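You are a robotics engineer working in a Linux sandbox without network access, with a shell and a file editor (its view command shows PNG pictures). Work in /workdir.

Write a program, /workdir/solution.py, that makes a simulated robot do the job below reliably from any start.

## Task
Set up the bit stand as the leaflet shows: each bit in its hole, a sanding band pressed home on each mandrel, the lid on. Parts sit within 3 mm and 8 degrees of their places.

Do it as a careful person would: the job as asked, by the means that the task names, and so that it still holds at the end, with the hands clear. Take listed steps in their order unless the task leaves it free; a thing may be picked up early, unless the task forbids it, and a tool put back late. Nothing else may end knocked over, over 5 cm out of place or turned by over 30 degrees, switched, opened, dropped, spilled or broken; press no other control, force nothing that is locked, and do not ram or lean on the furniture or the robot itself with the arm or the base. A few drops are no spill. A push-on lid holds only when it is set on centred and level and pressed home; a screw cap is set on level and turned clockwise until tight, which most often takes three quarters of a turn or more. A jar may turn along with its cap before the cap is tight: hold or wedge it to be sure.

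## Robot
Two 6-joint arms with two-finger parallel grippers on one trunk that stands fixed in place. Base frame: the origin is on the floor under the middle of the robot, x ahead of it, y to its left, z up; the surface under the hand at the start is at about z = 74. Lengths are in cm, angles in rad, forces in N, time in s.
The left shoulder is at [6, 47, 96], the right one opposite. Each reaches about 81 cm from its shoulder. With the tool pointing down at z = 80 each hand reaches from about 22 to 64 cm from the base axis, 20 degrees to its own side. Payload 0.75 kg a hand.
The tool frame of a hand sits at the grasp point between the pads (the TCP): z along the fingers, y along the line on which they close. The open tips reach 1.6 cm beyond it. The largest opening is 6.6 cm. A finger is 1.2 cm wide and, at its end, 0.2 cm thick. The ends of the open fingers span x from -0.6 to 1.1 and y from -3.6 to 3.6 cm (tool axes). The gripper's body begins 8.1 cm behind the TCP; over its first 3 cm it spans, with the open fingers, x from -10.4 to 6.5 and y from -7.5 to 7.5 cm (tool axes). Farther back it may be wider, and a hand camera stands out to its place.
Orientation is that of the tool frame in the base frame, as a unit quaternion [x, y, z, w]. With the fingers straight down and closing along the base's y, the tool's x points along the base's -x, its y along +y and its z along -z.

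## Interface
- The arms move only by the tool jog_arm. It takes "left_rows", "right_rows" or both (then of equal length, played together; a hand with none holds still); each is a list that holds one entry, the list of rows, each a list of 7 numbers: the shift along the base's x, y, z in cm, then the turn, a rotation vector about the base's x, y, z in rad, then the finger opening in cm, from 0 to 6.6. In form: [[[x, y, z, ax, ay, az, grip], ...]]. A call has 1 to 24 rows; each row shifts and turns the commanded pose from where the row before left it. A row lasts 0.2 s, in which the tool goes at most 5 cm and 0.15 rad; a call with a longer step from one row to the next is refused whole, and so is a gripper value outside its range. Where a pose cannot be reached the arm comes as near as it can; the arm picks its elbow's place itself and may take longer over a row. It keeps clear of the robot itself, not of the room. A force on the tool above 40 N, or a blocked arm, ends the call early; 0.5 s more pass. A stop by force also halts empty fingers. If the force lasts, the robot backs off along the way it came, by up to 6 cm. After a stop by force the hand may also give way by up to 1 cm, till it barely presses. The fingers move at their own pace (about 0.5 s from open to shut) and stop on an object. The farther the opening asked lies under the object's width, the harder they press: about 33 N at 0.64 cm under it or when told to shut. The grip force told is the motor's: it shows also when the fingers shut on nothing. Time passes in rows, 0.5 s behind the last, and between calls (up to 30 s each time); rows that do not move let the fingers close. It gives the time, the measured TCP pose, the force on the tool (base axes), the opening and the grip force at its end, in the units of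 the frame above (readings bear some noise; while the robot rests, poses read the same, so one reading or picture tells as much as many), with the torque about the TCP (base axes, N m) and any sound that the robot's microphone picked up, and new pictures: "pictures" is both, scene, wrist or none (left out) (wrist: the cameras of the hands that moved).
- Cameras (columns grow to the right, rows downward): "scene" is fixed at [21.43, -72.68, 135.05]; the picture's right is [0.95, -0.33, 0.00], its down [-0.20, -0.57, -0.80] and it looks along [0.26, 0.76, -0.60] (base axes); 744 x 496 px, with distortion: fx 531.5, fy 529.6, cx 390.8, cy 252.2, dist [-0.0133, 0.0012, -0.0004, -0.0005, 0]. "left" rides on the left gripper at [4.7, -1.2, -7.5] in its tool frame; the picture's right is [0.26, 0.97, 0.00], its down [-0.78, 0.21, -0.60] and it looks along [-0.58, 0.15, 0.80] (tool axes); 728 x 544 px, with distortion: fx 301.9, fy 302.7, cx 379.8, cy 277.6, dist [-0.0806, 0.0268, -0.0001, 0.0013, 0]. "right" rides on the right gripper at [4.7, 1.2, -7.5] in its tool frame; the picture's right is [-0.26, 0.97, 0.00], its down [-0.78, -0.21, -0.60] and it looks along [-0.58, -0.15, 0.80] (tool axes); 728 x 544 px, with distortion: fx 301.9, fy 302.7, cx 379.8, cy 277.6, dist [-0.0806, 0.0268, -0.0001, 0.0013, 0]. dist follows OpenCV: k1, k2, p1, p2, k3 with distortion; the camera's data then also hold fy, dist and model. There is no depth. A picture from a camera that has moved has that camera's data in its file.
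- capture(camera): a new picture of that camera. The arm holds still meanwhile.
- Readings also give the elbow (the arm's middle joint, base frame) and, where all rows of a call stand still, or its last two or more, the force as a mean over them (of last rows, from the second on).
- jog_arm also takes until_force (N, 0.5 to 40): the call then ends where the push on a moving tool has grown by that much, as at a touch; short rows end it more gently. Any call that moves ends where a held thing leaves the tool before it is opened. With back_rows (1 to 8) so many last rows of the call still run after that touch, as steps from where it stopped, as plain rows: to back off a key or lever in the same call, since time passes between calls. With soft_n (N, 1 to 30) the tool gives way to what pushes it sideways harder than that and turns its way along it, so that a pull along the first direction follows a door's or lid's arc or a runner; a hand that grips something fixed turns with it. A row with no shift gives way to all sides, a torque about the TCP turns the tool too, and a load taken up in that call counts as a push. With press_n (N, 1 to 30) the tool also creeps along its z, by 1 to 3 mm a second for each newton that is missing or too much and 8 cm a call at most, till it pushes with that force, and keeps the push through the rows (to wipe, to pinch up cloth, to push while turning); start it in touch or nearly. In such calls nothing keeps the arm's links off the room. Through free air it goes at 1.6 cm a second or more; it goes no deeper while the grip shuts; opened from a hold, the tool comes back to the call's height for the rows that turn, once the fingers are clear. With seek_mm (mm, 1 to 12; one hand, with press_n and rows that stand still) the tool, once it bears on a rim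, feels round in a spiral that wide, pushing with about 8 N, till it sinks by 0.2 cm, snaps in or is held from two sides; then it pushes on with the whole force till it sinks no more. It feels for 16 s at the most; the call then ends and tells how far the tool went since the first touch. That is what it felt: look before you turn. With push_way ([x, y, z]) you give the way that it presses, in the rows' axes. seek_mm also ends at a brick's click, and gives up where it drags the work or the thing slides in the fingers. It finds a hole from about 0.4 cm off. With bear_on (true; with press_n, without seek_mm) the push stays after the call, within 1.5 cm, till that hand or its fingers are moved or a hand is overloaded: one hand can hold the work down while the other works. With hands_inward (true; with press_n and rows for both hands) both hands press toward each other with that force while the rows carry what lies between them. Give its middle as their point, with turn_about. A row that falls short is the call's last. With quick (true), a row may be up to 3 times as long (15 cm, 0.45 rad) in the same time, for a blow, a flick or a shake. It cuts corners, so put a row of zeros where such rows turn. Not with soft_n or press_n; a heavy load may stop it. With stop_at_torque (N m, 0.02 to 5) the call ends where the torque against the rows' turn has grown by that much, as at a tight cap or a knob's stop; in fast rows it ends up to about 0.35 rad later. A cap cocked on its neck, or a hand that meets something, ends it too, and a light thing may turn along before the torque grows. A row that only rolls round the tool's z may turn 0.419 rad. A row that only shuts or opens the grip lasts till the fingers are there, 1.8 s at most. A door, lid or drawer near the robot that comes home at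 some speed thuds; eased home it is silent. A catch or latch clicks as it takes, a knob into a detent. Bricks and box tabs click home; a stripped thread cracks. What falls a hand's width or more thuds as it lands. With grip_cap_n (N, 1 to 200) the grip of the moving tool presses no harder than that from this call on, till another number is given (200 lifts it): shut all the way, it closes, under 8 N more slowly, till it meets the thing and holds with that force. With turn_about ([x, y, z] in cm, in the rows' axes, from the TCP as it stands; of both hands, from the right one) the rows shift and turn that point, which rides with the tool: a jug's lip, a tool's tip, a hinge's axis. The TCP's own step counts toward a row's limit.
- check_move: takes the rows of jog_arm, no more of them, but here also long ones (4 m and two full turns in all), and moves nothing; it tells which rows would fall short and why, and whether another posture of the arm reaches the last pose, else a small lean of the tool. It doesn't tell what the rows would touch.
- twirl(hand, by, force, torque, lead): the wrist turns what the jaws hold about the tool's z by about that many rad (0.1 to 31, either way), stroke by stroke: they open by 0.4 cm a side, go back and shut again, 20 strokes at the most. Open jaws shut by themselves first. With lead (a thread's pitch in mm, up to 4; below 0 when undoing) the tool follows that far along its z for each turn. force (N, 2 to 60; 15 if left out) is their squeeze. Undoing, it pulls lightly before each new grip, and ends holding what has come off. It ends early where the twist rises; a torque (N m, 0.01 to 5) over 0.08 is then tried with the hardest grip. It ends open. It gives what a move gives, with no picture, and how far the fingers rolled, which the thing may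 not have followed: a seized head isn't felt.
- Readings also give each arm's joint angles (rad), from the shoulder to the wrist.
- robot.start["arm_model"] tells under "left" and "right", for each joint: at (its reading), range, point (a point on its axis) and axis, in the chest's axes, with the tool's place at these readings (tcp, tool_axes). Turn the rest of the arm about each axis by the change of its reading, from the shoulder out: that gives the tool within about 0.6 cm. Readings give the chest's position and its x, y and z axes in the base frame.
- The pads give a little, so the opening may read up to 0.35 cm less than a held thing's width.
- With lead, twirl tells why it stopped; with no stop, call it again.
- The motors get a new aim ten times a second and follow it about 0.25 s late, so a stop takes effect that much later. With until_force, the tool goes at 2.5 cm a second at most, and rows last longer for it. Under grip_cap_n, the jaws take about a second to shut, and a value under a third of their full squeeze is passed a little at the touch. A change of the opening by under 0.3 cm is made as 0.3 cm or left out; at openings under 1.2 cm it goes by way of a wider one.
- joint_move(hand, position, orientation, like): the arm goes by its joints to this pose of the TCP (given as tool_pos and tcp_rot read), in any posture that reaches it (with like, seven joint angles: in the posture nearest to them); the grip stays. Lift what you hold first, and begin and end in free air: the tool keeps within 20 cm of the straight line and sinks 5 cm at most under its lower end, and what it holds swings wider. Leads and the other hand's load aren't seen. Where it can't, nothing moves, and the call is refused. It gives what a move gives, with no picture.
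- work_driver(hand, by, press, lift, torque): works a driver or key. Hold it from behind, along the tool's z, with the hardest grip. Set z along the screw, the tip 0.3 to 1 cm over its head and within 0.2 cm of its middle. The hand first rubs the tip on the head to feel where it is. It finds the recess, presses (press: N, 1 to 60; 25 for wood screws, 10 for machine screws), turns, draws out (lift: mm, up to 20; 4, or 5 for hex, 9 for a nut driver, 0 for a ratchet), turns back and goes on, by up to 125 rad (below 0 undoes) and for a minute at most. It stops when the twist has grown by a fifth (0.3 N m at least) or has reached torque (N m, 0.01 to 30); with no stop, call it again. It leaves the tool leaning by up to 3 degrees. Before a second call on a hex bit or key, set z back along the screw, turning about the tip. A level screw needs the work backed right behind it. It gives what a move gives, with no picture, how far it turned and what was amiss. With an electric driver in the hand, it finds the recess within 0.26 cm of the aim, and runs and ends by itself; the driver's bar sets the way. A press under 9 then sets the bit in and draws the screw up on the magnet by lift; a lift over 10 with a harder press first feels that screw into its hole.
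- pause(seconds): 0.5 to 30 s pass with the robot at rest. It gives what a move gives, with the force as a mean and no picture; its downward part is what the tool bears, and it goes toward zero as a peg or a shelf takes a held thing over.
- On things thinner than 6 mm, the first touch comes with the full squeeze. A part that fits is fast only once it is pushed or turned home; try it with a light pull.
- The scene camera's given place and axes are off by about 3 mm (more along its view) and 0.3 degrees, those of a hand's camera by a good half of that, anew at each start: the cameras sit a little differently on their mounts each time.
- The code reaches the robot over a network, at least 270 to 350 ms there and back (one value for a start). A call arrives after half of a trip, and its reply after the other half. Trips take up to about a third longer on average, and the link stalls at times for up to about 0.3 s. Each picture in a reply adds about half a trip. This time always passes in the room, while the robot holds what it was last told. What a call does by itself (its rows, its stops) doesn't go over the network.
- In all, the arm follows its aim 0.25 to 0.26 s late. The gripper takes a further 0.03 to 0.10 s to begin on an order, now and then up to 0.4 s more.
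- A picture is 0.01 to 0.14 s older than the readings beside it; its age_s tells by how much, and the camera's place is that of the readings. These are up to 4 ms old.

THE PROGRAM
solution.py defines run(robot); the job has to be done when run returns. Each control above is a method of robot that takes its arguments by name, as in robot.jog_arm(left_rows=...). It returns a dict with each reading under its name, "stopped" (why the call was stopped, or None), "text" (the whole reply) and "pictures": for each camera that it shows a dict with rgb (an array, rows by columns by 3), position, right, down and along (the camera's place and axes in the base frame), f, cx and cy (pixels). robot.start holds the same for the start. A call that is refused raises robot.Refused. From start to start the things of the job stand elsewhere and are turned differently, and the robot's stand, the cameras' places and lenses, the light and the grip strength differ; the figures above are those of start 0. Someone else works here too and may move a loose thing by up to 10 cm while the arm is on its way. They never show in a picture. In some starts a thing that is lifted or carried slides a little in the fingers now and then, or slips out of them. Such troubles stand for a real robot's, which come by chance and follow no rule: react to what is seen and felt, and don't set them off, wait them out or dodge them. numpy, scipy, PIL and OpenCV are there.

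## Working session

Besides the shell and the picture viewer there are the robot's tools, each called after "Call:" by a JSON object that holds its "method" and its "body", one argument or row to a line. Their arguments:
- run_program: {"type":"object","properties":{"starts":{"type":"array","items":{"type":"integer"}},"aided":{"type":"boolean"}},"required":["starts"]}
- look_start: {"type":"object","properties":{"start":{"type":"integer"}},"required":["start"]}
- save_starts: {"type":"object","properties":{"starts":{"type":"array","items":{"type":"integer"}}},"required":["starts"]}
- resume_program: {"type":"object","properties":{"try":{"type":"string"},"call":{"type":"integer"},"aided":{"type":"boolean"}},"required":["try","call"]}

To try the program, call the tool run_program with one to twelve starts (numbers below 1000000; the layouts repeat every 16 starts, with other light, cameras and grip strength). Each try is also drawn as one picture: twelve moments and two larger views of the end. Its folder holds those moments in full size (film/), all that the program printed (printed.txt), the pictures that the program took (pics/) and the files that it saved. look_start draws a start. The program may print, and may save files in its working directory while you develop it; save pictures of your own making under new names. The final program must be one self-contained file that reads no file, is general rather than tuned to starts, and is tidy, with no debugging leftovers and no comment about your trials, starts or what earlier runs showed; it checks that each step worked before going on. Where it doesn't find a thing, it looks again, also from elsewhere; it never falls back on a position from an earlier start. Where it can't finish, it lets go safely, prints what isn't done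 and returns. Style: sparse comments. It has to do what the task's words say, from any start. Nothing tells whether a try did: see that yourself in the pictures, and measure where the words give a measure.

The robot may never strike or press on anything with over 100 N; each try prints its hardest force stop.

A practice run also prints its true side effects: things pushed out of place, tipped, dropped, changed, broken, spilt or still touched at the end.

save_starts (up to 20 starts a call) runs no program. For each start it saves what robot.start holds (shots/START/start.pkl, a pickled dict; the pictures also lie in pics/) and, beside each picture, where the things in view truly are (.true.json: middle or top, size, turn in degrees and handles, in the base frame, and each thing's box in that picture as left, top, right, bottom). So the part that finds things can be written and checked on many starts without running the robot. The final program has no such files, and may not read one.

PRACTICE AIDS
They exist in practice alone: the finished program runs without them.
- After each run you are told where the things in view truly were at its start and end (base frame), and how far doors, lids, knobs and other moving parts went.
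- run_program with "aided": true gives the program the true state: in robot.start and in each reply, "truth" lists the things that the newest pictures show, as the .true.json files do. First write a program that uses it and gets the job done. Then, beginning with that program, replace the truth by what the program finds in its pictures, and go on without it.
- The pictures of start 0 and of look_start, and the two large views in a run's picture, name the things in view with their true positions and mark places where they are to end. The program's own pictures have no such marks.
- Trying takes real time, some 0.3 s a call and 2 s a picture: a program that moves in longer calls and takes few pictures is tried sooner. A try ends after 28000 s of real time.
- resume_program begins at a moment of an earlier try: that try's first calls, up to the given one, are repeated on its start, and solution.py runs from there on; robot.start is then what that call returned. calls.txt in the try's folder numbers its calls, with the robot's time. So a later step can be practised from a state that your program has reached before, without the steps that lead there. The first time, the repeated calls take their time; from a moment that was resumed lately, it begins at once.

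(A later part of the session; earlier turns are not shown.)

View /workdir/v/a.png

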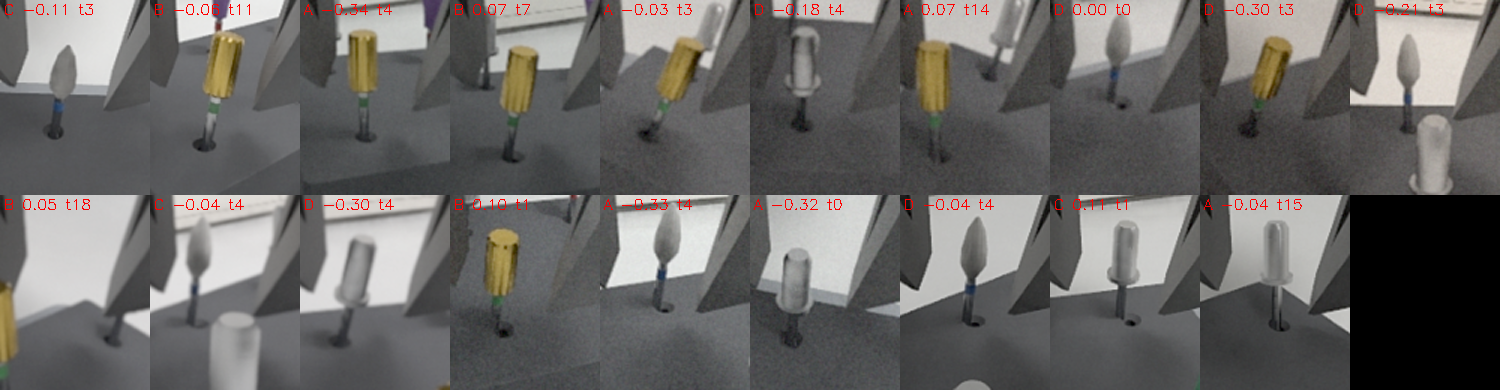

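```bash
cd /workdir && ls && wc -l src/*.py && cmp core.py cores/core059.py && echo same && cat src/h_handling.py
```

```text
__pycache__
build.py
core.py
core_new.py
cores
cs.py
data.py
dbg.py
dev.py
dump.py
dv.py
e1.py
e2.py
e3.py
e4.py
e5.py
e6.py
e7.py
e8.py
e9.py
ed.py
exp1.py
exp10.py
exp11.py
exp12.py
exp13.py
exp14.py
exp15.py
exp16.py
exp17.py
exp18.py
exp19.py
exp2.py
exp20.py
exp21.py
exp22.py
exp23.py
exp24.py
exp25.py
exp26.py
exp27.py
exp3.py
exp4.py
exp5.py
exp6.py
exp7.py
exp8.py
exp9.py
geo.py
kin.py
mont.py
old
p1.py
p2.py
pick.py
pics
plot.py
pnp.pkl
replay.py
rr.py
runs
shots
show.py
sm.sh
solution.py
src
start0
sv.py
t1.py
t10.py
t11.py
t12.py
t13.py
t14.py
t15.py
t16.py
t2.py
t20.py
t21.py
t22.py
t23.py
t24.py
t25.py
t26.py
t27.py
t28.py
t29.py
t3.py
t30.py
t31.py
t32.py
t33.py
t34.py
t35.py
t36.py
t37.py
t38.py
t39.py
t4.py
t40.py
t41.py
t42.py
t43.py
t44.py
t45.py
t46.py
t47.py
t48.py
t49.py
t5.py
t50.py
t51.py
t52.py
t53.py
t54.py
t55.py
t56.py
t57.py
t58.py
t59.py
t6.py
t60.py
t61.py
t62.py
t63.py
t64.py
t65.py
t66.py
t67.py
t68.py
t69.py
t7.py
t70.py
t71.py
t72.py
t73.py
t74.py
t75.py
t76.py
t77.py
t8.py
t9.py
u1.py
u10.py
u11.py
u12.py
u13.py
u14.py
u15.py
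u16.py
u17.py
u18.py
u19.py
u2.py
u20.py
u21.py
u22.py
u23.py
u24.py
u25.py
u26.py
u27.py
u28.py
u29.py
u3.py
u30.py
u31.py
u32.py
u33.py
u34.py
u35.py
u36.py
u4.py
u5.py
u6.py
u7.py
u8.py
u9.py
v
vis.py
wedge.py
wrapper.py
zoom.py
    89 src/a_geometry.py
   136 src/b_shapes.py
   165 src/c_view.py
   259 src/d_arm.py
   220 src/e_world.py
   219 src/f_find.py
   366 src/g_scene.py
   536 src/h_handling.py
   217 src/i_job.py
  2207 total
same
# ---------------------------------------------------------------- picking and placing

GRIP_HEIGHT = {'mandrel': 3.1, 'flame': 3.1, 'carbide': 3.15, 'polisher': 2.9, 'brush': 3.5, 'band': 0.75, 'lid': 5.15}
GIRTH = {'mandrel': 0.36, 'flame': 0.34, 'carbide': 0.4, 'polisher': 0.55, 'brush': 0.55, 'band': 0.62, 'lid': 1.4}
STAGES = [(x, y) for x in (33, 37, 41, 45) for y in range(-32, 33, 4)]
CORNERS = np.array([[0.85, 0, 1.58], [-0.14, 0, 1.53]])
HEELS = {False: (np.array([1.02, 0, 0.7]), 0.193), True: (np.array([-0.45, 0, 0.68]), 0.35)}


def foot_first(thing, t, R):
    """A held thing's frame in the tool's axes. Until a band has been tried, either end can be its foot."""
    if not thing.keyed and R[2, 2] > 0:
        return t + BAND_LENGTH * R[:, 2], R @ np.diag([1.0, -1, -1])
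    return t, R


class Grasp:
    """A tool orientation, and a point on the thing's axis that a point of the tool is to meet."""

    def __init__(self, arm, thing, R, height, on_tool, opening, cost, skew=0.0):
        self.arm, self.thing, self.opening, self.cost, self.skew = arm, thing, opening, cost, skew
        self.height, self.on_tool = height, np.array(on_tool, float)
        self.planned, self.staged = (R, thing.yaw()), False

    def R(self):
        R, yaw = self.planned
        return R if self.thing.stands() else rz(wrap(self.thing.yaw() - yaw, np.pi)) @ R

    def point(self):
        return self.thing.at(self.height)

    def p(self):
        return self.point() - self.R() @ self.on_tool

    def in_hand(self):
        t, R = self.thing.pose()
        return foot_first(self.thing, (t - self.p()) @ self.R(), self.R().T @ R)


class Planner(Scene):
    def grasps(self, arm, thing):
        if thing.stands():
            inverted = thing.axis()[2] < 0
            height, best = (0.5, 0.8) if inverted else (GRIP_HEIGHT[thing.kind], 0.5)
            for turned, tilt in itertools.product(np.arange(-1.05, 1.06, 0.15), np.arange(0.2, 1.0, 0.08)):
                yield Grasp(arm, thing, stance(arm.heading(thing.at(0)) + turned, tilt, inverted), height, [0.42 - 0.12 * inverted, 0, 1.55],
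                            3.2 if thing.kind == 'lid' else 2.0, 0.2 * abs(turned) + 0.6 * abs(tilt - best))
            return
        for quarter, skew, tilt in itertools.product(range(4), (0, -0.35, 0.35), np.arange(0.06, 0.93, 0.06)):
            endwise = quarter % 2
            if skew and (endwise or not thing.colour):
                continue
            if thing.colour:
                height, level = BAND_LENGTH / 2, BAND_RADIUS
            else:
                height = LENGTH[thing.kind] / 2 if endwise else GRIP_HEIGHT[thing.kind] + 0.2
                level = REST[thing.kind][0] + REST[thing.kind][1] * height
            azimuth = thing.yaw() + quarter * np.pi / 2 + skew
            R = stance(azimuth, tilt)
            middle = rz(azimuth) @ [0.5 - 0.42 * tilt, 0, level - 0.03]
            for opening in (1.9, 1.4):
                yield Grasp(arm, thing, R, height, CORNERS[0] + middle @ R, opening + (LENGTH[thing.kind] - 0.76) * endwise,
                            (0.5 if thing.colour else 1.5) * endwise + 1.9 - opening + 0.3 * abs(tilt - 0.6) + 3 * abs(skew), skew)

    def placings(self, arm, thing, t, R, goal, spare):
        """Hand poses that stand a thing, held at t and R, on a goal; each with its cost."""
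        S = swing(R[:, 2], UP)
        straight = arm.heading(goal) - bearing(S[:, 2])
        turns = straight + np.arange(-0.9, 0.91, 0.15)
        if thing.kind == 'lid':
            turns = self.base.yaw() - bearing((S @ R)[:, 0]) + np.array([0, np.pi])
        for angle in turns if S[2, 2] < -0.5 - 0.12 * spare else ():
            tool = rz(angle) @ S
            ease = min(arm.ease(goal + h * UP - tool @ t, tool) for h in (0, 4))
            if ease > 0.4 * spare - 0.3:
                yield 1 - ease + 0.25 * abs(wrap(angle - straight)) + self.whim(), goal - tool @ t, tool

    def best_placing(self, arm, thing, t, R, goal, blocks, spare=0):
        """With spare, it leaves a margin for a hold that turns out otherwise than planned."""
        best = None
        for cost, p, tool in sorted(self.placings(arm, thing, t, R, goal, spare), key=lambda c: c[0]):
            if best and cost > best[0]:
                break
            room = self.room(p, tool, 1.6, blocks)
            cost += 2 * max(0.25 - room, 0)
            if room > 0.15 * spare - 0.15 and (best is None or cost < best[0]):
                best = cost, p, tool
        return best

    def feasible(self, thing, arms):
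        """The grasps that are in reach and have room, cheapest first."""
        blocks = self.blocks([thing, thing.carrier] if thing.on('mandrel') else [thing])
        options = [(g.cost + 1 - ease + self.whim(), g) for arm in arms for g in self.grasps(arm, thing)
                   for ease in [min(arm.ease(g.p() + h * UP, g.R()) for h in (0, 4))] if ease > 0]
        return ((cost, g) for cost, g in sorted(options, key=lambda c: c[0]) if self.room(g.p(), g.R(), g.opening, blocks) > 0)

    def plan(self, thing, goal, without=()):
        """The cheapest grasp that one hand can both take and set down on the goal, with its cost."""
        blocks, best, known = self.blocks([thing, *without]), (np.inf, None), {}
        for cost, grasp in self.feasible(thing, self.arms):
            if cost > best[0]:
                break
            t, R = grasp.in_hand()
            key = grasp.arm, *np.round(R[:, 2] if thing.kind != 'lid' else R.ravel(), 2)
            if key not in known:
                known[key] = self.best_placing(grasp.arm, thing, t, R, goal, blocks, 1)
            if known[key] and cost + known[key][0] < best[0]:
                best = cost + known[key][0], grasp
        return best

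    def stagings(self, arm, thing, t, R, up):
        """Hand poses that lay a held thing on the bare table, easiest first; each with the thing as it then lies.
        up is the tool's direction that was up when it took the thing. Without it, the thing is stood on its foot."""
        axis = R[:, 2]
        S = swing(axis, UP)
        if up is not None and (thing.kind in HEADS or axis @ up < 0.7):
            S = swing(up - 0.3 * UP - (up - 0.3 * UP) @ axis * axis, UP)
        V = thing.shape(UP).V @ R.T + t
        height = TABLE - (np.vstack([V, CORNERS]) @ S[2]).min()
        blocks, options = self.blocks([thing]), []
        for spot, turned in itertools.product(STAGES, np.arange(-1.5, 1.6, 0.3)):
            tool = rz(arm.heading(np.r_[spot, 0]) + turned - bearing(S[:, 2])) @ S
            p = np.r_[spot - (tool @ t)[:2], height]
            ease = min(arm.ease(p + h * UP, tool) for h in (0, 4))
            if ease > 0.2:
                options.append((1 - ease + 0.1 * abs(turned) + 0.01 * norm(spot - thing.at(0)[:2]), p, tool))
        for _, p, tool in sorted(options, key=lambda c: c[0]):
            points = V[::2] @ tool.T + p
            if self.gaps(points, blocks)[0].min() > 2.5 and points[:, 0].min() > NEAR and self.room(p, tool, 2.4, blocks) > 0:
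                laid = copy.copy(thing)
                laid.put(p + tool @ t, tool @ R, None)
                yield p, tool, laid

    def best_staging(self, arm, thing, t, R, up, goal, without):
        """A staging from which the thing can well be brought to the goal, with its cost."""
        best = np.inf, None
        for p, tool, laid in itertools.islice(self.stagings(arm, thing, t, R, up), 0, 300, 3):
            cost = self.plan(laid, goal, [thing, *without])[0]
            if cost < best[0]:
                best = cost, (p, tool)
            if cost < 0.35:
                break
        return best

    def choose(self, thing, goal, without):
        """A grasp that leads to the goal, directly or by way of a staging."""
        cost, grasp = self.plan(thing, goal, without)
        if cost < 1.0:
            return grasp
        for _, other in itertools.islice(self.feasible(thing, self.arms), 0, 24, 4):
            if self.best_staging(other.arm, thing, *other.in_hand(), other.R()[2], goal, without)[0] < cost - 0.4:
                other.staged = True
                return other
        if grasp is None:
            raise Trouble(f'no hand can get at the {thing}')
        return grasp


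class Handler(Planner):
    def sight_before_grasp(self, grasp, first):
        arm, thing = grasp.arm, grasp.thing
        view = self.look(arm)[0]
        if thing.on('mandrel'):
            score = self.align(self.clear_of(view, thing), thing, 0.15)
        elif thing.sunk:
            if not self.register(view, thing.carrier, 14 * first, first):
                raise Trouble(f'the {thing.carrier} has moved')
            self.peer(view, arm)
            thing.plant(thing.carrier, thing.hole)
            shift, score = thing.offset(self.clear_of(view, thing), 0.1)
            thing.put(thing.at(0) + shift, thing.pose()[1], thing.carrier)
        elif thing.kind == 'lid':
            if first:
                seen = spot_knob(view, lambda middle: view.on_plane(middle, thing.at(KNOB_TOP - 0.6)[2])[0] - (KNOB_TOP - 0.6) * UP)
                if seen is None or norm(seen - thing.at(0)) > 2:
                    raise Trouble('the lid is not where it was')
                thing.put(seen, thing.pose()[1], None)
            t, score = fit_knob(view, thing.at(0), 0.15)
            thing.put(t, thing.pose()[1], None)
        else:
            if first:
                seen = thing.colour and self.spot_band(view, thing.colour)
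                if seen and norm(seen.middle() - thing.middle()) < 1.8:
                    thing.move_over(seen.middle())
                else:
                    thing.follow(view, 27)
                thing.trace(view, 0.15)
                self.align(view, thing, 0.4)
            thing.follow(view, 12)
            score = thing.trace(view, 0.15)[0]
        if score < (0.5 if thing.colour and not thing.stands() else 0.3):
            raise Trouble(f'the {thing} is not where it was')

    def settle(self, grasp):
        """Sets the open fingers down round a lying thing. The touch tells how high the hand truly is."""
        arm = grasp.arm
        for _ in range(4):
            if not arm.sink(grasp.on_tool, grasp.point() - 1.0 * UP, 4.0, step=0.2):
                arm.bias[2] += np.clip(grasp.point()[2] - arm.point(grasp.on_tool)[2], -0.25, 1)
            self.sight_before_grasp(grasp, False)
            miss = grasp.point() - arm.point(grasp.on_tool)
            if norm(miss) < 0.22:
                return
            arm.rise(1.2)
        raise Trouble(f'the fingers do not get round the {grasp.thing}')

    def straddle(self, grasp):
        """Lowers the open fingers round a standing thing. One that stands in a hole must not be pushed aside as they shut."""
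        arm, thing = grasp.arm, grasp.thing
        for k in range(4):
            arm.sink(grasp.on_tool, grasp.point(), step=0.2)
            if thing.sunk:
                self.sight_before_grasp(grasp, False)
            arm.centre(grasp.on_tool, grasp.point())
            if norm(grasp.point() - arm.point(grasp.on_tool)) < 0.22 + 0.04 * k:
                return
            arm.rise(1.4)
        raise Trouble(f'the fingers do not get round the {thing}')

    def approach(self, grasp):
        arm, thing = grasp.arm, grasp.thing
        arm.grip = grasp.opening
        self.travel(arm, grasp.p() + 4.5 * UP, grasp.R())
        self.sight_before_grasp(grasp, True)
        S = grasp.R() @ arm.pose()[1].T
        if norm(rotvec(S)) > 0.04:
            arm.swivel(S, grasp.on_tool)
            arm.rise(0)
        over = (thing.model()[1][:, 2].max() + 0.4 - grasp.point()[2] if thing.stands() else 1.1) * UP
        arm.sink(grasp.on_tool, grasp.point() + over, step=0.3)
        self.sight_before_grasp(grasp, False)
        if thing.stands():
            self.straddle(grasp)
        else:
            self.settle(grasp)

    def clasp(self, grasp):
        """Shuts the fingers, and tells whether they hold the thing. A bit that is wedged askew in its hole seems too wide."""
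        arm, girth = grasp.arm, GIRTH[grasp.thing.kind]
        for force in (8, 8) if grasp.opening > 4 else (24,) if 0.5 < girth < 1 else (12, 12, 200):
            width = arm.set_grip(0, grip_cap_n=force)
            if grasp.thing.sunk and force == 12 and width > girth + 0.21 + 0.5 * self.unrest:
                return False
        return width >= girth and not self.link.reply['stopped']

    def pick(self, grasp):
        arm, thing = grasp.arm, grasp.thing
        self.approach(grasp)
        if not self.clasp(grasp):
            arm.set_grip(grasp.opening)
            arm.lift(3)
            raise Trouble(f'the fingers got no good hold of the {thing}')
        before = copy.copy(thing)
        thing.put(*thing.pose(), arm)
        if grasp.skew:
            S = swing(thing.R[:, 2], thing.R[:, 2] * [1, 0, 1])
            thing.t, thing.R = thing.t + grasp.height * (thing.R - S @ thing.R)[:, 2], S @ thing.R
        thing.t[1] -= (thing.t + thing.R[:, 2] * grasp.height)[1]
        thing.t, thing.R = foot_first(thing, thing.t, thing.R)
        thing.sunk, arm.held, arm.taken, arm.up, arm.setbacks = 0.0, thing, (thing.t, thing.R), arm.pose()[1][2], 0
        if self.loose.get(thing.name) is thing:
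            del self.loose[thing.name]
        self.draw_out(arm, before)

    def draw_out(self, arm, before):
        """Lifts what has just been grasped, and puts it back if its holder comes along."""
        thing, start = arm.held, arm.point(TIP)
        if before.on('mandrel'):
            self.watch(arm, before.carrier.at(FLANGE))
            arm.lift(1.05, 0.3)
            stuck = self.has_risen(before.carrier, self.other(arm), (arm.point(TIP) - start)[2], thing)
            if not stuck:
                arm.climb(start + 2.2 * UP, 0.3)
        else:
            arm.lift(*(0.8, 0.35) if before.sunk else (2.2,))
            stuck = before.sunk and not all(self.work_loose(arm, before.carrier, start + h * UP) for h in (0.8, 2.2))
        self.check_hold(arm)
        if stuck:
            arm.sink(TIP, start + 0.15 * UP)
            self.release(arm)
            vars(thing).update(vars(before))
            arm.lift(3)
            raise Trouble(f'the {before.carrier} came up with the {thing}')

    def work_loose(self, arm, holder, goal):
        """Draws a bit up to a goal, and rocks it while its holder hangs on. Tells whether the holder stayed down."""
        bias = arm.bias
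        for k in range(4):
            if k:
                arm.rock(arm.held.t + arm.held.R[:, 2])
            arm.climb(goal)
            down = self.register(self.look(arm)[0], holder, 24 * (k > 0)) and bias[2] - arm.bias[2] < 0.35
            arm.bias = bias
            self.check_hold(arm)
            if down:
                return True
        return False

    def has_risen(self, mandrel, watcher, height, band):
        view = self.look(watcher)[0]
        self.register(view, self.base, 12)
        view, scores = self.clear_of(view, mandrel).masked([band]), []
        for rise in (0, height / 2, height):
            probe = copy.copy(mandrel)
            probe.t, probe.sunk = probe.t + rise * UP, probe.sunk - rise
            scores.append(probe.refine([view], [0.02, 0.02, 0.01 + 0.15 * rise, 0.02, 0.02, 0], 0.8, reaches=(3, 2, 1.5)))
        return max(scores[1:]) > scores[0] + 0.05

    @staticmethod
    def check_hold(arm):
        if arm.width() < 0.15:
            raise Trouble(f'the {arm.held} has slipped out of the fingers')

    def release(self, arm):
        arm.set_grip(min(max(arm.width() + 1.1, 1.6), WIDE))
        arm.held = None

    def set_aside(self, arm, goal, without):
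        thing = arm.held
        holds = (thing.t, thing.R, arm.up), (*arm.taken, arm.up), (thing.t, thing.R, None)
        pose = (self.best_staging(arm, thing, *holds[0], goal, without)[1]
                or next((staging for hold in holds for staging in self.stagings(arm, thing, *hold)), ())[:2])
        if not pose:
            raise Trouble(f'there is no place to lay the {thing} down')
        p, R = pose
        self.travel(arm, p + 2 * UP, R)
        arm.sink(np.zeros(3), p - UP, 3.5, 0.25)
        thing.put(*thing.pose(), None)
        self.loose[thing.name] = thing
        self.release(arm)
        arm.lift(3)

    def watch(self, arm, point):
        """Brings the other hand's camera to where it sees, from the side, what a hand does at a point."""
        p, R = arm.pose()
        avoid = np.vstack([self.cloud(arm, p + h * UP, R) for h in (-3, 0, 3)])
        watcher, holes = self.other(arm), np.array([self.base.at(hole, DECK) for hole in BACK_ROW + FRONT_ROW])

        def merit(p, S, ray, distance):
            shown = (np.abs(watcher.lens.pix((holes - p) @ S) - [364, 130]) < [320, 110]).all(1).mean()
            return abs(ray @ R[:, 1]) + 0.6 * shown - 0.025 * distance - 3 * max(0.5 + ray[2], 0)

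        self.vantage(watcher, point, merit, (19, 21, 23, 26, 30), avoid=avoid)

    @staticmethod
    def measure_band(arm, views):
        """Finds by its colour how a held band has slid and turned between the fingers, then fits its outline."""
        band, (t, R), (p, S) = arm.held, arm.taken, arm.pose()
        slides = box(np.linspace(-0.8, 0.4, 13), [0], np.linspace(-0.6, 0.6, 9))
        middles, best = t + R[:, 2] * BAND_LENGTH / 2 + slides, []
        band.t, band.R = t, R
        for angle in np.linspace(-0.7, 0.7, 15):
            axes = np.tile(S @ ry(angle) @ R[:, 2], (len(slides), 1))
            merit = sum(colour_match(view, band, p + middles @ S.T, axes) for view in views) - 0.1 * norm(slides)
            best.append((merit.max() - 0.3 * abs(angle), middles[merit.argmax()], ry(angle) @ R))
        _, middle, band.R = max(best, key=lambda b: b[0])
        band.t = middle - band.R[:, 2] * BAND_LENGTH / 2
        return band.refine(views, [0.12, 0.03, 0.12, 0.03, 0.06, 0.03], BAND_LENGTH / 2, S, (4, 3, 2, 1.5, 1.5))

    @staticmethod
    def measure_bit(arm, views):
        """Fits a held bit where it last was, and from other guesses if it has slid."""
        thing, (t, R), fits = arm.held, arm.taken, []
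        pivot = GRIP_HEIGHT[thing.kind]
        slides = [(t + pivot * R[:, 2] + (slid - pivot) * ry(angle) @ R[:, 2], ry(angle) @ R)
                  for angle, slid in itertools.product((0, -0.2, 0.2, -0.45, 0.45), (0, -0.3, 0.3))]
        for thing.t, thing.R in [(thing.t, thing.R)] * 2 + slides:
            score = thing.refine(views, [0.15, 0.03, 0.15, 0.04, 0.1, 0.04], pivot, arm.pose()[1],
                                 (8, 6, 4, 3, 2, 1.5) if fits else (4, 3, 2, 1.5))
            turned = thing.R[:, 2] - R[:, 2]
            fits.append((score - 0.25 * norm(turned) - 0.15 * norm(thing.t - t + pivot * turned) - 0.04 * (len(fits) > 1),
                         score, thing.t, thing.R))
            if len(fits) > 1 and max(f[1] for f in fits) > 0.75:
                break
        _, thing.score, thing.t, thing.R = max(fits, key=lambda f: f[0])
        return thing.score

    def both_views(self, arm, search):
        """Views of the base from a hand that holds something and from the other. The first may show too little of it."""
        views = self.look(arm, self.other(arm))
        self.check_hold(arm)
        if not self.register(views[1], self.base, search):
            raise Trouble('the base is not where it was')
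        self.register(views[0], self.base, search)
        return views

    def inspect(self, arm, search=0, mandrel=None):
        """Measures the held thing, and a mandrel under it, against the base with both cameras."""
        thing, views = arm.held, self.both_views(arm, search)
        t, R = self.base.pose()
        for view in views:
            self.peer(view, arm)
            view.solids.append(ConvexHull(slab(7.15, 3.75, (0, DECK - 0.05)) @ R.T + t).equations)
        own, side = (self.clear_of(v, thing) for v in views)
        score = (self.measure_band if thing.colour else self.measure_bit)(arm, [own, side])
        if thing.colour and thing.exposure(side) > 0.3:
            score = min(score, copy.copy(thing).refine([side], np.zeros(6), 0, reaches=[1.5]))
        if score < 0.25:
            raise Trouble(f'the two cameras do not agree about the {thing}')
        if mandrel:
            mandrel.plant(self.base, mandrel.hole)
            views = [self.clear_of(v, mandrel).masked([thing]) for v in views]
            mandrel.score = mandrel.refine(views, [0.01, 0.01, 0.005, 0.015, 0.015, 0], 0.8, reaches=(3, 2, 1.5, 1.5))
            if mandrel.score < 0.5:
                mandrel.plant(self.base, mandrel.hole)
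        return score

    def carry(self, arm, goal, over, without=()):
        """Takes the held thing to a height over its goal, and has the other hand watch."""
        thing = arm.held
        _, p, R = self.best_placing(arm, thing, thing.t, thing.R, goal, self.blocks(without))
        self.travel(arm, p + over * UP, R)
        self.watch(arm, goal + (over - 1.5) * UP)

    def line_up(self, arm, goal, mandrel=None):
        """Brings the held thing upright over a goal, and measures it there."""
        thing = arm.held
        for _ in range(5):
            if thing.axis()[2] < np.cos(0.04):
                S = swing(thing.axis(), UP)
                R = S @ arm.pose()[1]
                if thing.axis()[2] < np.cos(0.3) or arm.ease(goal() - R @ thing.t, R) < -0.4:
                    raise Trouble(f'the {thing} has turned in the fingers')
                arm.swivel(S, thing.t)
                arm.rise(max(goal()[2] + 2.2 - thing.at(0)[2], 0))
            arm.sink(thing.t, goal() + 1.3 * UP)
            self.inspect(arm, 0, mandrel)
            if thing.axis()[2] > np.cos(0.05) and norm((thing.at(0) - goal())[:2]) < 0.35:
                return
            arm.rise(0.8)

    def insert(self, arm, hole):
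        thing = arm.held
        mouth = lambda: self.base.at(hole, DECK)
        self.carry(arm, mouth() - 1.2 * UP, 3.7)
        self.inspect(arm, 12)
        for k in range(6):
            self.line_up(arm, mouth)
            arm.sink(thing.t, mouth() + 0.25 * UP)
            if norm((thing.at(0) - mouth())[:2]) < 0.12 + 0.01 * k:
                arm.sink(thing.t, mouth() - 0.5 * UP)
                self.inspect(arm)
                off = thing.at(0) - mouth()
                if off[2] < -0.25 and norm(off[:2]) < -0.6 * off[2]:
                    break
            arm.rise(2.0)
        else:
            raise Trouble(f'the {thing} does not go into its hole')
        arm.sink(thing.t, mouth() - (BORE_DEPTH - 0.4) * UP, 8)
        self.release(arm)
        thing.plant(self.base, hole)
        arm.lift(2.0)

    def sleeve(self, arm, mandrel):
        band = arm.held
        top = lambda: mandrel.at(LENGTH['mandrel'])
        self.carry(arm, mandrel.at(FLANGE - 0.15), 3.9, [mandrel])
        self.inspect(arm, 12, mandrel)
        if mandrel.score < 0.4 and not arm.setbacks:
            raise Trouble(f'no mandrel is to be seen under the {band}')
        for _ in range(4):
            self.line_up(arm, top, mandrel)
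            if arm.sink(band.t, top() - 0.55 * UP, 3.0, 0.12, 14):
                break
            arm.rise(2.0)
        else:
            raise Trouble(f'the {band} does not go onto its mandrel')
        arm.sink(band.t, top() - 1.0 * UP, 5.0)
        self.release(arm)
        band.put(mandrel.at(FLANGE), mandrel.pose()[1], mandrel)
        arm.lift(2.5)

    def measure_lid(self, arm, search=0):
        """Measures the lid while it is high enough for its edges not to be taken for the base's."""
        lid, views = arm.held, self.both_views(arm, search)
        lid.score = lid.refine(views, [0.15, 0.15, 0.15, 0.04, 0.04, 0.04], GRIP_HEIGHT['lid'], reaches=(24, 16, 12, 8, 6, 4, 3, 2, 1.5))
        return lid.score

    def squaring(self, lid):
        """The turn that makes the lid level and square with the base."""
        S = swing(lid.axis(), UP)
        return rz(wrap(self.base.yaw() - bearing(S @ lid.pose()[1][:, 0]), np.pi)) @ S

    def cover(self, arm):
        lid = arm.held
        seat = lambda height=0.0: self.base.at(SEAT + height)
        self.carry(arm, seat(), 5.5)
        for k in range(8):
            self.measure_lid(arm, 12)
            for _ in range(3):
                if norm(rotvec(self.squaring(lid))) > 0.012:
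                    arm.swivel(self.squaring(lid), lid.t)
                    arm.rise(seat(5.5)[2] - lid.at(0)[2])
            arm.sink(lid.t, seat(4.0), steer=lambda: self.squaring(lid))
            self.measure_lid(arm)
            arm.sink(lid.t, seat(1.1), steer=lambda: self.squaring(lid))
            if arm.sink(lid.t, seat(0.35), 3.5, 0.12, 20, lambda: self.squaring(lid)):
                break
            arm.rise(4.5)
        else:
            raise Trouble('the lid does not go over the deck')
        arm.sink(lid.t, seat(-0.5), 4.0)
        arm.press(lid.t + GRIP_HEIGHT['lid'] * lid.R[:, 2], 12)
        self.release(arm)
        lid.put(seat(), self.base.pose()[1], self.base)
        arm.lift(3)

    def press_band(self, band):
        """Presses on a seated band with the flat of the shut fingers."""
        top, blocks, options = band.at(BAND_LENGTH), self.blocks([band, band.carrier]), []
        for arm, over, slope, turned in itertools.product(self.arms, HEELS, np.arange(0.2, 0.5, 0.04), np.arange(-1.2, 1.21, 0.15)):
            heel, taper = HEELS[over]
            R = stance(arm.heading(top) + turned, np.pi / 2 - slope - taper, over)
            ease = min(arm.ease(top + h * UP - R @ heel, R) for h in (0, 4))
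            if ease > 0.2:
                options.append((4 * slope - ease + 0.2 * abs(turned) + 0.01 * norm(arm.point(TIP) - top) + 0.2 * over + self.whim(), arm, heel, R))
        for _, arm, heel, R in sorted(options, key=lambda c: c[0]):
            if self.room(top - R @ heel, R, 0, blocks) > 0.3:
                break
        else:
            raise Trouble(f'there is no room to press the {band}')
        arm.grip = 0
        self.travel(arm, top + 3 * UP - R @ heel, R)
        for height in (1.2, -0.5):
            view = self.look(arm)[0]
            found, view = self.register(view, self.base, 12), self.clear_of(view, band)
            if not (self.align(view, band, 0.15) > 0.5 if band.exposure(view) > 0.4 else found):
                raise Trouble(f'the {band} is not where it was')
            arm.sink(heel, band.at(BAND_LENGTH) + height * UP, 3.0, 0.2)
        arm.press(heel, 21)
        miss = arm.point(heel) - band.at(BAND_LENGTH)
        arm.lift(3)
        if not self.link.snapped and (miss[2] < -0.6 or norm(miss[:2]) > 0.5):
            raise Trouble(f'the fingers slid off the {band}')
```

```bash
cd /workdir && cat src/d_arm.py && cat src/i_job.py
```

```text
# ---------------------------------------------------------------- arms

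class Trouble(Exception):
    pass


class Blocked(Trouble):
    pass


UPPER_ARM, FOREARM, HAND = np.array([5.955, 0, 30.0]), 30.0, 19.972
LOW = np.array([-3.0, -1.7, 0.1, -2.9, 0.12, -2.97])
HIGH = np.array([3.0, 1.19, 2.65, 2.9, 2.12, 2.97])
PLAY = np.array([0.0024, 0.012, 0.0065, 0.003, 0.004, 0.003])
STIFFNESS = 23000.0
TIP = np.array([0.35, 0, 1.55])
WIDE = 6.6


class Arm:
    """One arm. Poses are true ones: the readings with the joints' offsets added."""

    def __init__(self, link, side):
        self.link, self.side = link, side
        self.sign = -1 if side == 'left' else 1
        self.shoulder = np.array([6, -47 * self.sign, 0]) + np.round(link.reply['chest position'], 1)
        self.offsets = np.zeros(6)
        self.bias = np.zeros(3)
        self.aim_p, self.aim_R = self.read('tool_pos'), stance(0, 0)
        self.grip = WIDE
        self.held = self.taken = self.up = None
        self.setbacks = 0
        self.free = 0.0
        self.slack = np.zeros(6)
        picture = link.reply['pictures'][side]
        R = Rotation.from_quat(self.read('tcp_rot')).as_matrix()
        self.cam_R = Rotation.from_matrix(R.T @ np.array([picture[k] for k in ('right', 'down', 'along')]).T).as_matrix()
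        self.cam_p = (picture['position'] - self.read('tool_pos')) @ R
        self.seat_camera(picture)

    def read(self, name):
        return np.array(self.link.reply[f'{self.side}_{name}'], float)

    def width(self):
        return float(self.read('grip_width'))

    def joints(self):
        return np.delete(self.read('joint angles'), 2)

    def forward(self, q):
        """Tool position and axes, and a point and an axis for each joint."""
        R1 = rz(self.sign * q[0])
        elbow = self.shoulder + R1 @ ry(q[1]) @ UPPER_ARM
        R3 = R1 @ ry(q[1] + q[2])
        wrist = elbow + FOREARM * R3[:, 2]
        R4 = R3 @ rz(self.sign * q[3])
        R = R4 @ ry(q[4]) @ rz(self.sign * q[5])
        points = np.array([self.shoulder, self.shoulder, elbow, wrist, wrist, wrist])
        axes = np.array([self.sign * UP, R1[:, 1], R1[:, 1], self.sign * R3[:, 2], R4[:, 1], self.sign * R[:, 2]])
        return wrist + HAND * R[:, 2], R, points, axes

    def inverse(self, p, R):
        d = p - HAND * R[:, 2] - self.shoulder
        upper, crook = norm(UPPER_ARM), np.arctan2(UPPER_ARM[0], UPPER_ARM[2])
        bend = np.arccos(np.clip((d @ d - upper ** 2 - FOREARM ** 2) / (2 * upper * FOREARM), -1, 1))
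        lean = np.arctan2(norm(d[:2]), d[2]) - np.arctan2(FOREARM * np.sin(bend), upper + FOREARM * np.cos(bend)) - crook
        M = (rz(bearing(d)) @ ry(lean + bend + crook)).T @ R
        return np.array([self.sign * bearing(d), lean, bend + crook, self.sign * np.arctan2(M[1, 2], M[0, 2]),
                         np.arccos(np.clip(M[2, 2], -1, 1)), self.sign * np.arctan2(M[2, 1], -M[2, 0])])

    def ease(self, p, R):
        """How comfortably a pose is reached: 1 is easy, below 0 is out of reach."""
        q = self.inverse(p, R) - self.offsets
        return min(1.0, (q[2] - 0.55) / 0.4, (q[4] - 0.2) / 0.25, (np.minimum(q - LOW, HIGH - q) / 0.15).min())

    def heading(self, point):
        return bearing(point - self.shoulder)

    def pose(self):
        q = self.joints()
        p, R = self.forward(q + self.offsets)[:2]
        return p + self.read('tool_pos') - self.forward(q)[0] + self.bias, R

    def point(self, local):
        p, R = self.pose()
        return p + R @ local

    def command(self, p, R):
        """The joint command under which the tool comes down to rest at a true pose."""
        lever = norm((p - 10 * R[:, 2] - self.shoulder)[:2])
        return self.inverse(p, R) - self.offsets - [0, 0.00066 * lever - 0.038, -0.007, 0, 0.022, 0]

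    def send(self, rows, **options):
        """Plays rows, and tells why they were stopped if they were."""
        for k in range(0, len(rows), 24):
            part = [[float(v) for v in row] for row in rows[k:k + 24]]
            lag = self.lag()
            stopped = self.link.jog(**{f'{self.side}_rows': [part]}, **options)
            if stopped:
                self.aim_p = self.read('tool_pos')
                self.aim_R = Rotation.from_quat(self.read('tcp_rot')).as_matrix()
                self.slack = np.zeros(6)
                return stopped
            for row in part:
                self.aim_p, self.aim_R = self.aim_p + row[:3], turn(row[3:6]) @ self.aim_R
            self.slack = np.clip(self.slack + self.lag() - lag, -PLAY, PLAY)
        return None

    def lag(self):
        return self.inverse(self.aim_p, self.aim_R) - self.joints()

    def rows_through(self, poses):
        rows, p0, R0 = [], self.aim_p, self.aim_R
        for p, R in poses:
            step = np.round(np.r_[p - p0, rotvec(R @ R0.T)], 9)
            n = int(max(norm(step[:3]) / 4.5, norm(step[3:]) / 0.14)) + 1
            rows += [[*step / n, self.grip]] * n
            p0, R0 = p, R
        return rows

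    def rows_along(self, *moves, step=0.5):
        rows = []
        for move in moves:
            n = int(norm(move) / step) + 1
            rows += [[*np.asarray(move) / n, 0, 0, 0, self.grip]] * n
        return rows

    def shift(self, *moves, step=0.5, **options):
        return self.send(self.rows_along(*moves, step=step), **options)

    def lift(self, height, step=0.5):
        """Rises straight, taking up the joints' play first."""
        goal = self.point(TIP) + height * UP
        q, shoulder = self.inverse(self.aim_p, self.aim_R), self.joints()[1]
        q += 1.7 * PLAY * np.clip((self.inverse(self.aim_p + UP, self.aim_R) - q) / 0.004, -1, 1)
        for _ in range(9):
            if self.send(self.rows_through([self.forward(q)[:2]])) or self.joints()[1] < shoulder - 0.0012:
                break
            q[1] -= 0.004
        self.climb(goal, step)

    def climb(self, goal, step=0.5):
        start = self.point(TIP)[2]
        for _ in range(int((goal[2] - start) / step) + 8):
            miss = goal - self.point(TIP)
            rise = min(miss[2], step if self.point(TIP)[2] - start < 1.0 else 1.5)
            if miss[2] < 0.25 or self.shift(np.r_[np.clip(0.6 * miss[:2], -0.3, 0.3), rise]):
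                break

    def swivel(self, S, about, shift=0.0):
        """Turns the tool by S about one of its points, and shifts it."""
        return self.send(self.rows_through([(self.aim_p + shift + (np.eye(3) - S) @ self.aim_R @ about, S @ self.aim_R)]))

    def sink(self, local, goal, force=5.0, step=0.15, patience=0, steer=None):
        """Steps a point of the tool straight down to a goal. Tells whether it got there before the push grew by force.
        With patience, it feels about for that many steps under that push. steer gives the turn that is still wanted."""
        across = self.sign * rz(self.heading(goal))[:, 1] * norm((goal - self.shoulder)[:2])
        felt = 0
        for _ in range(60 + patience):
            miss = goal + min(0.008 * felt, 0.08) * rz(0.5 * felt)[:, 0] - self.point(local)
            if miss[2] > -0.04:
                return True
            move = np.r_[np.clip(0.5 * miss[:2], -0.25, 0.25), max(-step if miss[2] > -1.6 else -0.3, miss[2] - 0.05)]
            way = np.clip(miss @ unit(across) / 0.06, -1, 1)
            move += way * across * max(0.8 * PLAY[0] - np.sign(way) * self.slack[0], 0)
            if self.push() > force:
                felt += 1
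                move[2] = 0.1 * (self.push() > force + 3)
            twist = rotvec(steer()) + min(0.001 * felt, 0.012) * np.sin(0.8 * felt) * UP if steer else np.zeros(3)
            S = turn(np.clip(0.5 * twist, -0.01, 0.01) * (norm(twist) > 0.005))
            if felt > patience or norm(self.aim_p - self.read('tool_pos')) > 4 or self.swivel(S, local, move):
                break
        return False

    def centre(self, local, goal):
        """Nudges a point of the tool along the fingers' closing line until it is level with a goal."""
        for _ in range(10):
            line = self.pose()[1][:, 1]
            miss = (goal - self.point(local)) @ line
            if abs(miss) < 0.07 or self.shift(np.clip(0.8 * miss, -0.15, 0.15) * line):
                break

    def rock(self, local):
        """Leans the tool a little to every side about one of its points."""
        p, R = self.aim_p, self.aim_R
        leans = [turn(0.06 * rz(a)[:, 0]) for a in np.arange(9) * np.pi / 2] + [np.eye(3)]
        self.send(self.rows_through([(p + (np.eye(3) - S) @ R @ local, S @ R) for S in leans for _ in range(2)]))

    def press(self, local, force):
        """Bears straight down with a point of the tool, up to a force. Ends early when something snaps home."""
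        start, way = self.point(local), [(self.aim_p, self.aim_R)]
        _, _, points, axes = self.forward(self.joints())
        strain = -np.cross(axes, start - points)[:, 2] / STIFFNESS
        for _ in range(int(force)):
            miss = start - self.point(local)
            if self.link.snapped or self.push() > force or miss[2] > 1:
                break
            p, R = self.forward(self.inverse(self.aim_p, self.aim_R) + 1.6 * strain)[:2]
            way.append((p + np.clip(0.6 * miss, -0.25, 0.25) * [1, 1, 0], R))
            if self.send(self.rows_through(way[-1:] * 2)):
                return
        for pose in way[::-3] + way[:1]:
            if self.push() < 3 or self.send(self.rows_through([pose])):
                break

    def rise(self, height):
        """Lifts the tool and lets it down a little, so that it is ready to sink again."""
        self.lift(height + 0.7)
        self.shift(-1.6 * UP)
        self.tare()

    def tare(self):
        self.free = self.read('contact_force')[2]

    def push(self):
        return self.read('contact_force')[2] - self.free

    def set_grip(self, opening, **options):
        self.grip = opening
        self.send([[0, 0, 0, 0, 0, 0, opening]] * 3, **options)
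        return self.width()

    def camera(self, p, R):
        return R @ self.cam_R, p + R @ self.cam_p

    def seat_camera(self, picture):
        """Finds the camera's seat on its mount from the outline of the fingers."""
        view = View(picture, self.cam_R, self.cam_p)
        height, width = view.hidden.shape
        view.hidden[int(0.8 * height):] = view.hidden[:, :width // 5] = view.hidden[:, -width // 6:] = 1
        wedges = Shape(finger_pieces(self.width())[::3])
        x, score, _, _ = fit([view], wedges, lambda x: (wedges.V - view.o - x[:3]) @ turn(x[3:]) + view.o,
                             [0.2] * 3 + [0.003] * 3, reaches=(20, 14, 9, 5, 3, 2, 2))
        if score > 0.8:
            self.cam_p, self.cam_R = self.cam_p + x[:3], turn(x[3:]) @ self.cam_R
        self.lens = View(picture, self.cam_R, self.cam_p)
        pixels = self.lens.rgb[:height // 3:4, ::4].reshape(-1, 3)
        self.gain = 190 / np.median(pixels[pixels.sum(1) > np.percentile(pixels.sum(1), 40)], axis=0)


class Link:
    """The robot, with its newest readings."""

    def __init__(self, robot):
        self.robot, self.reply, self.snapped = robot, robot.start, False

    def jog(self, **arguments):
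        try:
            self.reply = self.robot.jog_arm(**arguments)
        except self.robot.Refused as reason:
            raise Trouble(f'a move was refused: {reason}')
        self.snapped |= any(sound in str(self.reply.get('heard')) for sound in ('snap', 'click'))
        return self.reply['stopped']

    def pictures(self, arms):
        self.jog(pictures='wrist', **{f'{arm.side}_rows': [[[0, 0, 0, 0, 0, 0, arm.grip]]] for arm in arms})
        return [self.reply['pictures'][arm.side] for arm in arms]


# ---------------------------------------------------------------- the job

PLAN = ([('mandrel', hole) for hole in BACK_ROW] + list(zip(BAND_ORDER, BACK_ROW)) + list(zip(BIT_ORDER, FRONT_ROW))
        + [('lid', None)])


class Job(Handler):
    def __init__(self, robot):
        super().__init__(robot)
        self.done, self.checked, self.fast, self.wanted = {}, set(), set(), None

    def source(self, name):
        """The thing to work on next: a held or a loose one before one that stands in a holder."""
        free = [t for t in self.things if t.name == name and t not in self.done.values()]
        for thing in free:
            if thing.carrier in self.arms:
                return thing
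        stock = sorted((t for t in free if t.sunk or t.on('mandrel')), key=lambda t: t.on('board'))
        return stock[0] if stock and name not in self.loose else self.study(name)

    def fetch(self, thing, goal, without=()):
        """Gets a thing into a hand that can set it on the goal, and gives that hand."""
        for _ in range(4):
            arm, staged = thing.carrier, False
            if arm not in self.arms:
                self.wanted = thing
                grasp = self.choose(thing, goal, without)
                self.pick(grasp)
                arm, staged = grasp.arm, grasp.staged
            if not staged and self.best_placing(arm, thing, thing.t, thing.R, goal, self.blocks(without)):
                return arm
            self.set_aside(arm, goal, without)
            thing = self.source(thing.name)
        raise Trouble(f'no hand gets a fit hold of the {thing}')

    def shown(self, thing, view):
        """Whether a view shows a thing at its place on the stand."""
        view, probe = self.clear_of(view, thing), copy.copy(thing)
        if thing.kind == 'lid':
            t, score = fit_knob(view, thing.at(0), 0.15)
            return score > 0.55 and norm(np.cross(t - thing.at(0), unit(thing.at(KNOB_TOP) - view.o))) < 0.25
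        sigma = [0.1, 0.1, 0.06, 0.03, 0.03, 0] if thing.colour else [0.02, 0.02, 0.02, 0.03, 0.03, 0]
        score = probe.refine([view], sigma, 0.8, reaches=(4, 3, 2, 1.5))
        if thing.exposure(view) < 0.4 or norm(probe.middle() - thing.middle()) > 0.35:
            return False
        if thing.colour:
            return score > 0.6 and tinted(view, thing.colour)[view.cover(*probe.model(), 0) > view.hidden].mean() > 0.35
        return score > 0.5

    def confirm(self, thing, holder=None):
        """Looks whether a thing is in its place on the stand or another holder: first as the hands are, then from elsewhere."""
        holder = holder or self.base
        point = thing.at(KNOB_TOP) if thing.kind == 'lid' else thing.middle()
        free = sorted((arm for arm in self.arms if not arm.held), key=lambda arm: norm(point - arm.shoulder))
        near = [arm for arm in free if norm(arm.point(TIP) - point) < 22]
        if near and any(self.register(view, holder) and self.shown(thing, view) for view in self.look(*near)):
            return True
        for aside in (0.5, -0.5, 0):
            self.view_from(free[0], point, (19, 22, 26), aside, 1.0)
            view = self.look(free[0])[0]
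            if not self.register(view, holder, 12):
                self.refind(holder, free[0])
            elif self.shown(thing, view):
                return True
        return False

    def mislay(self, thing):
        """Notes that a thing is not where it should be, and so lies about somewhere near."""
        self.done = {step: t for step, t in self.done.items() if t is not thing}
        thing.put(np.r_[thing.at(0)[:2], TABLE], ry(np.pi / 2) if thing.kind != 'lid' else rz(thing.yaw()), None)
        thing.sunk, thing.keyed = 0.0, thing.kind != 'band'
        self.loose[thing.name] = thing

    def expect(self, thing):
        if not self.confirm(thing):
            self.mislay(thing)
            raise Trouble(f'the {thing} is not in its place')

    def find_standing(self, bit):
        """Looks whether a loose bit has dropped into an empty hole near it."""
        for holder, holes in ((self.base, BACK_ROW + FRONT_ROW), (self.board, SLOTS)):
            holes = [hole for hole in holes if norm(holder.at(hole, 0) - bit.at(0)) < 2.5
                     and not any(t.sunk and t.carrier is holder and t.hole == hole for t in self.things)]
            for hole in holes:
                lying = copy.copy(bit)
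                bit.plant(holder, hole)
                if self.confirm(bit, holder):
                    del self.loose[bit.name]
                    return
                vars(bit).update(vars(lying))

    def put_bit(self, kind, hole):
        bit = self.source(kind)
        if not (bit.on('base') and bit.sunk and bit.hole == hole):
            arm = self.fetch(bit, self.base.at(hole, DECK - 1.2))
            bit = arm.held
            self.insert(arm, hole)
        return bit

    def put_band(self, colour, hole):
        mandrel = self.done['mandrel', hole]
        for _ in range(8):
            band = self.source(colour)
            if band.carrier is not mandrel or band.axis()[2] < 0:
                arm = self.fetch(band, mandrel.at(FLANGE - 0.15), [mandrel])
                band = arm.held
                if arm.setbacks:
                    self.expect(mandrel)
                self.sleeve(arm, mandrel)
                if not self.confirm(band):
                    self.mislay(band)
                continue
            if not self.link.snapped and colour not in self.fast:
                self.press_band(band)
            if self.link.snapped or colour in self.fast:
                self.fast.add(colour)
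                self.link.snapped = False
                return band
            band.flip()  # it only snaps on with one end first
            band.keyed = True
        raise Trouble(f'the {colour} band does not go home')

    def put_lid(self):
        arm = self.fetch(self.source('lid'), self.base.at(SEAT))
        lid = arm.held
        self.cover(arm)
        return lid

    def do(self, step):
        name, hole = step
        for arm in self.arms:
            if arm.held and (arm.held.name != name or arm.setbacks > 1 + (name in HEADS)):
                self.set_aside(arm, self.base.at(DECK + 1), [])
        self.done[step] = (self.put_lid() if name == 'lid' else self.put_band(name, hole) if name in BAND_ORDER
                           else self.put_bit(name, hole))

    def advance(self):
        """Checks the last step's result, or all of them before the lid goes on, and does the next step."""
        step = next((step for step in PLAN if step not in self.done), None)
        for thing in self.done.values():
            if thing not in self.checked:
                self.expect(thing)
                self.checked.add(thing)
        if step:
            self.do(step)
            self.checked.discard(self.done[step])
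            if len(self.done) == len(PLAN) - 1:
                self.checked -= {t for t in self.done.values() if t.kind != 'mandrel'}
        return step

    def recover(self):
        """Gets the hands clear, and finds out anew where the holders are."""
        for arm in self.arms:
            if arm.held and arm.width() < 0.15:
                self.mislay(arm.held)
                arm.held = None
            if arm.point(TIP)[2] < TABLE + 9:
                arm.lift(4)
            if arm.held:
                arm.setbacks += 1
                self.park(arm, True)
        free = [arm for arm in self.arms if not arm.held]
        if self.surveyed:
            self.refind(self.base, free[0])
            if self.left in free and any(t.on('board') or t.kind in HEADS and not t.sunk for t in self.things):
                self.refind(self.board, self.left)
            if self.right in free and self.loose:
                with contextlib.suppress(Trouble):
                    self.refind(self.tray, self.right)
            for thing in self.things:
                doubtful = thing.on('mandrel') or thing.sunk and thing is self.wanted
                if doubtful and thing not in self.done.values() and not self.confirm(thing, thing.carrier if thing.sunk else None):
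                    self.mislay(thing)
                if thing.kind in HEADS and self.loose.get(thing.name) is thing:
                    self.find_standing(thing)

    def attempt(self, action):
        for k in range(8):
            try:
                self.unrest = 0.08 * k
                if k:
                    self.recover()
                return action()
            except Trouble as trouble:
                print(f'Trying again: {trouble}.')
                last = trouble
        raise last

    def work(self):
        self.attempt(self.calibrate)
        self.attempt(self.survey)
        for _ in range(len(PLAN) + 8):
            if not self.attempt(self.advance):
                return

    def leave(self):
        """Sets down what is still held, and takes the hands away."""
        for arm in self.arms:
            with contextlib.suppress(Trouble):
                if arm.point(TIP)[2] < TABLE + 9:
                    arm.lift(4)
                if arm.held and arm.width() > 0.15:
                    self.set_aside(arm, self.base.at(DECK), [])
        for arm in self.arms:
            with contextlib.suppress(Trouble):
                self.park(arm)


def run(robot):
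    job = Job(robot)
    try:
        job.work()
    except Trouble as trouble:
        print(f'Stopping: {trouble}.')
    job.leave()
    undone = [name for name, hole in PLAN if job.done.get((name, hole)) not in job.checked]
    print(f'Not done: {", ".join(undone)}.' if undone else 'The bit stand is set up.')
```

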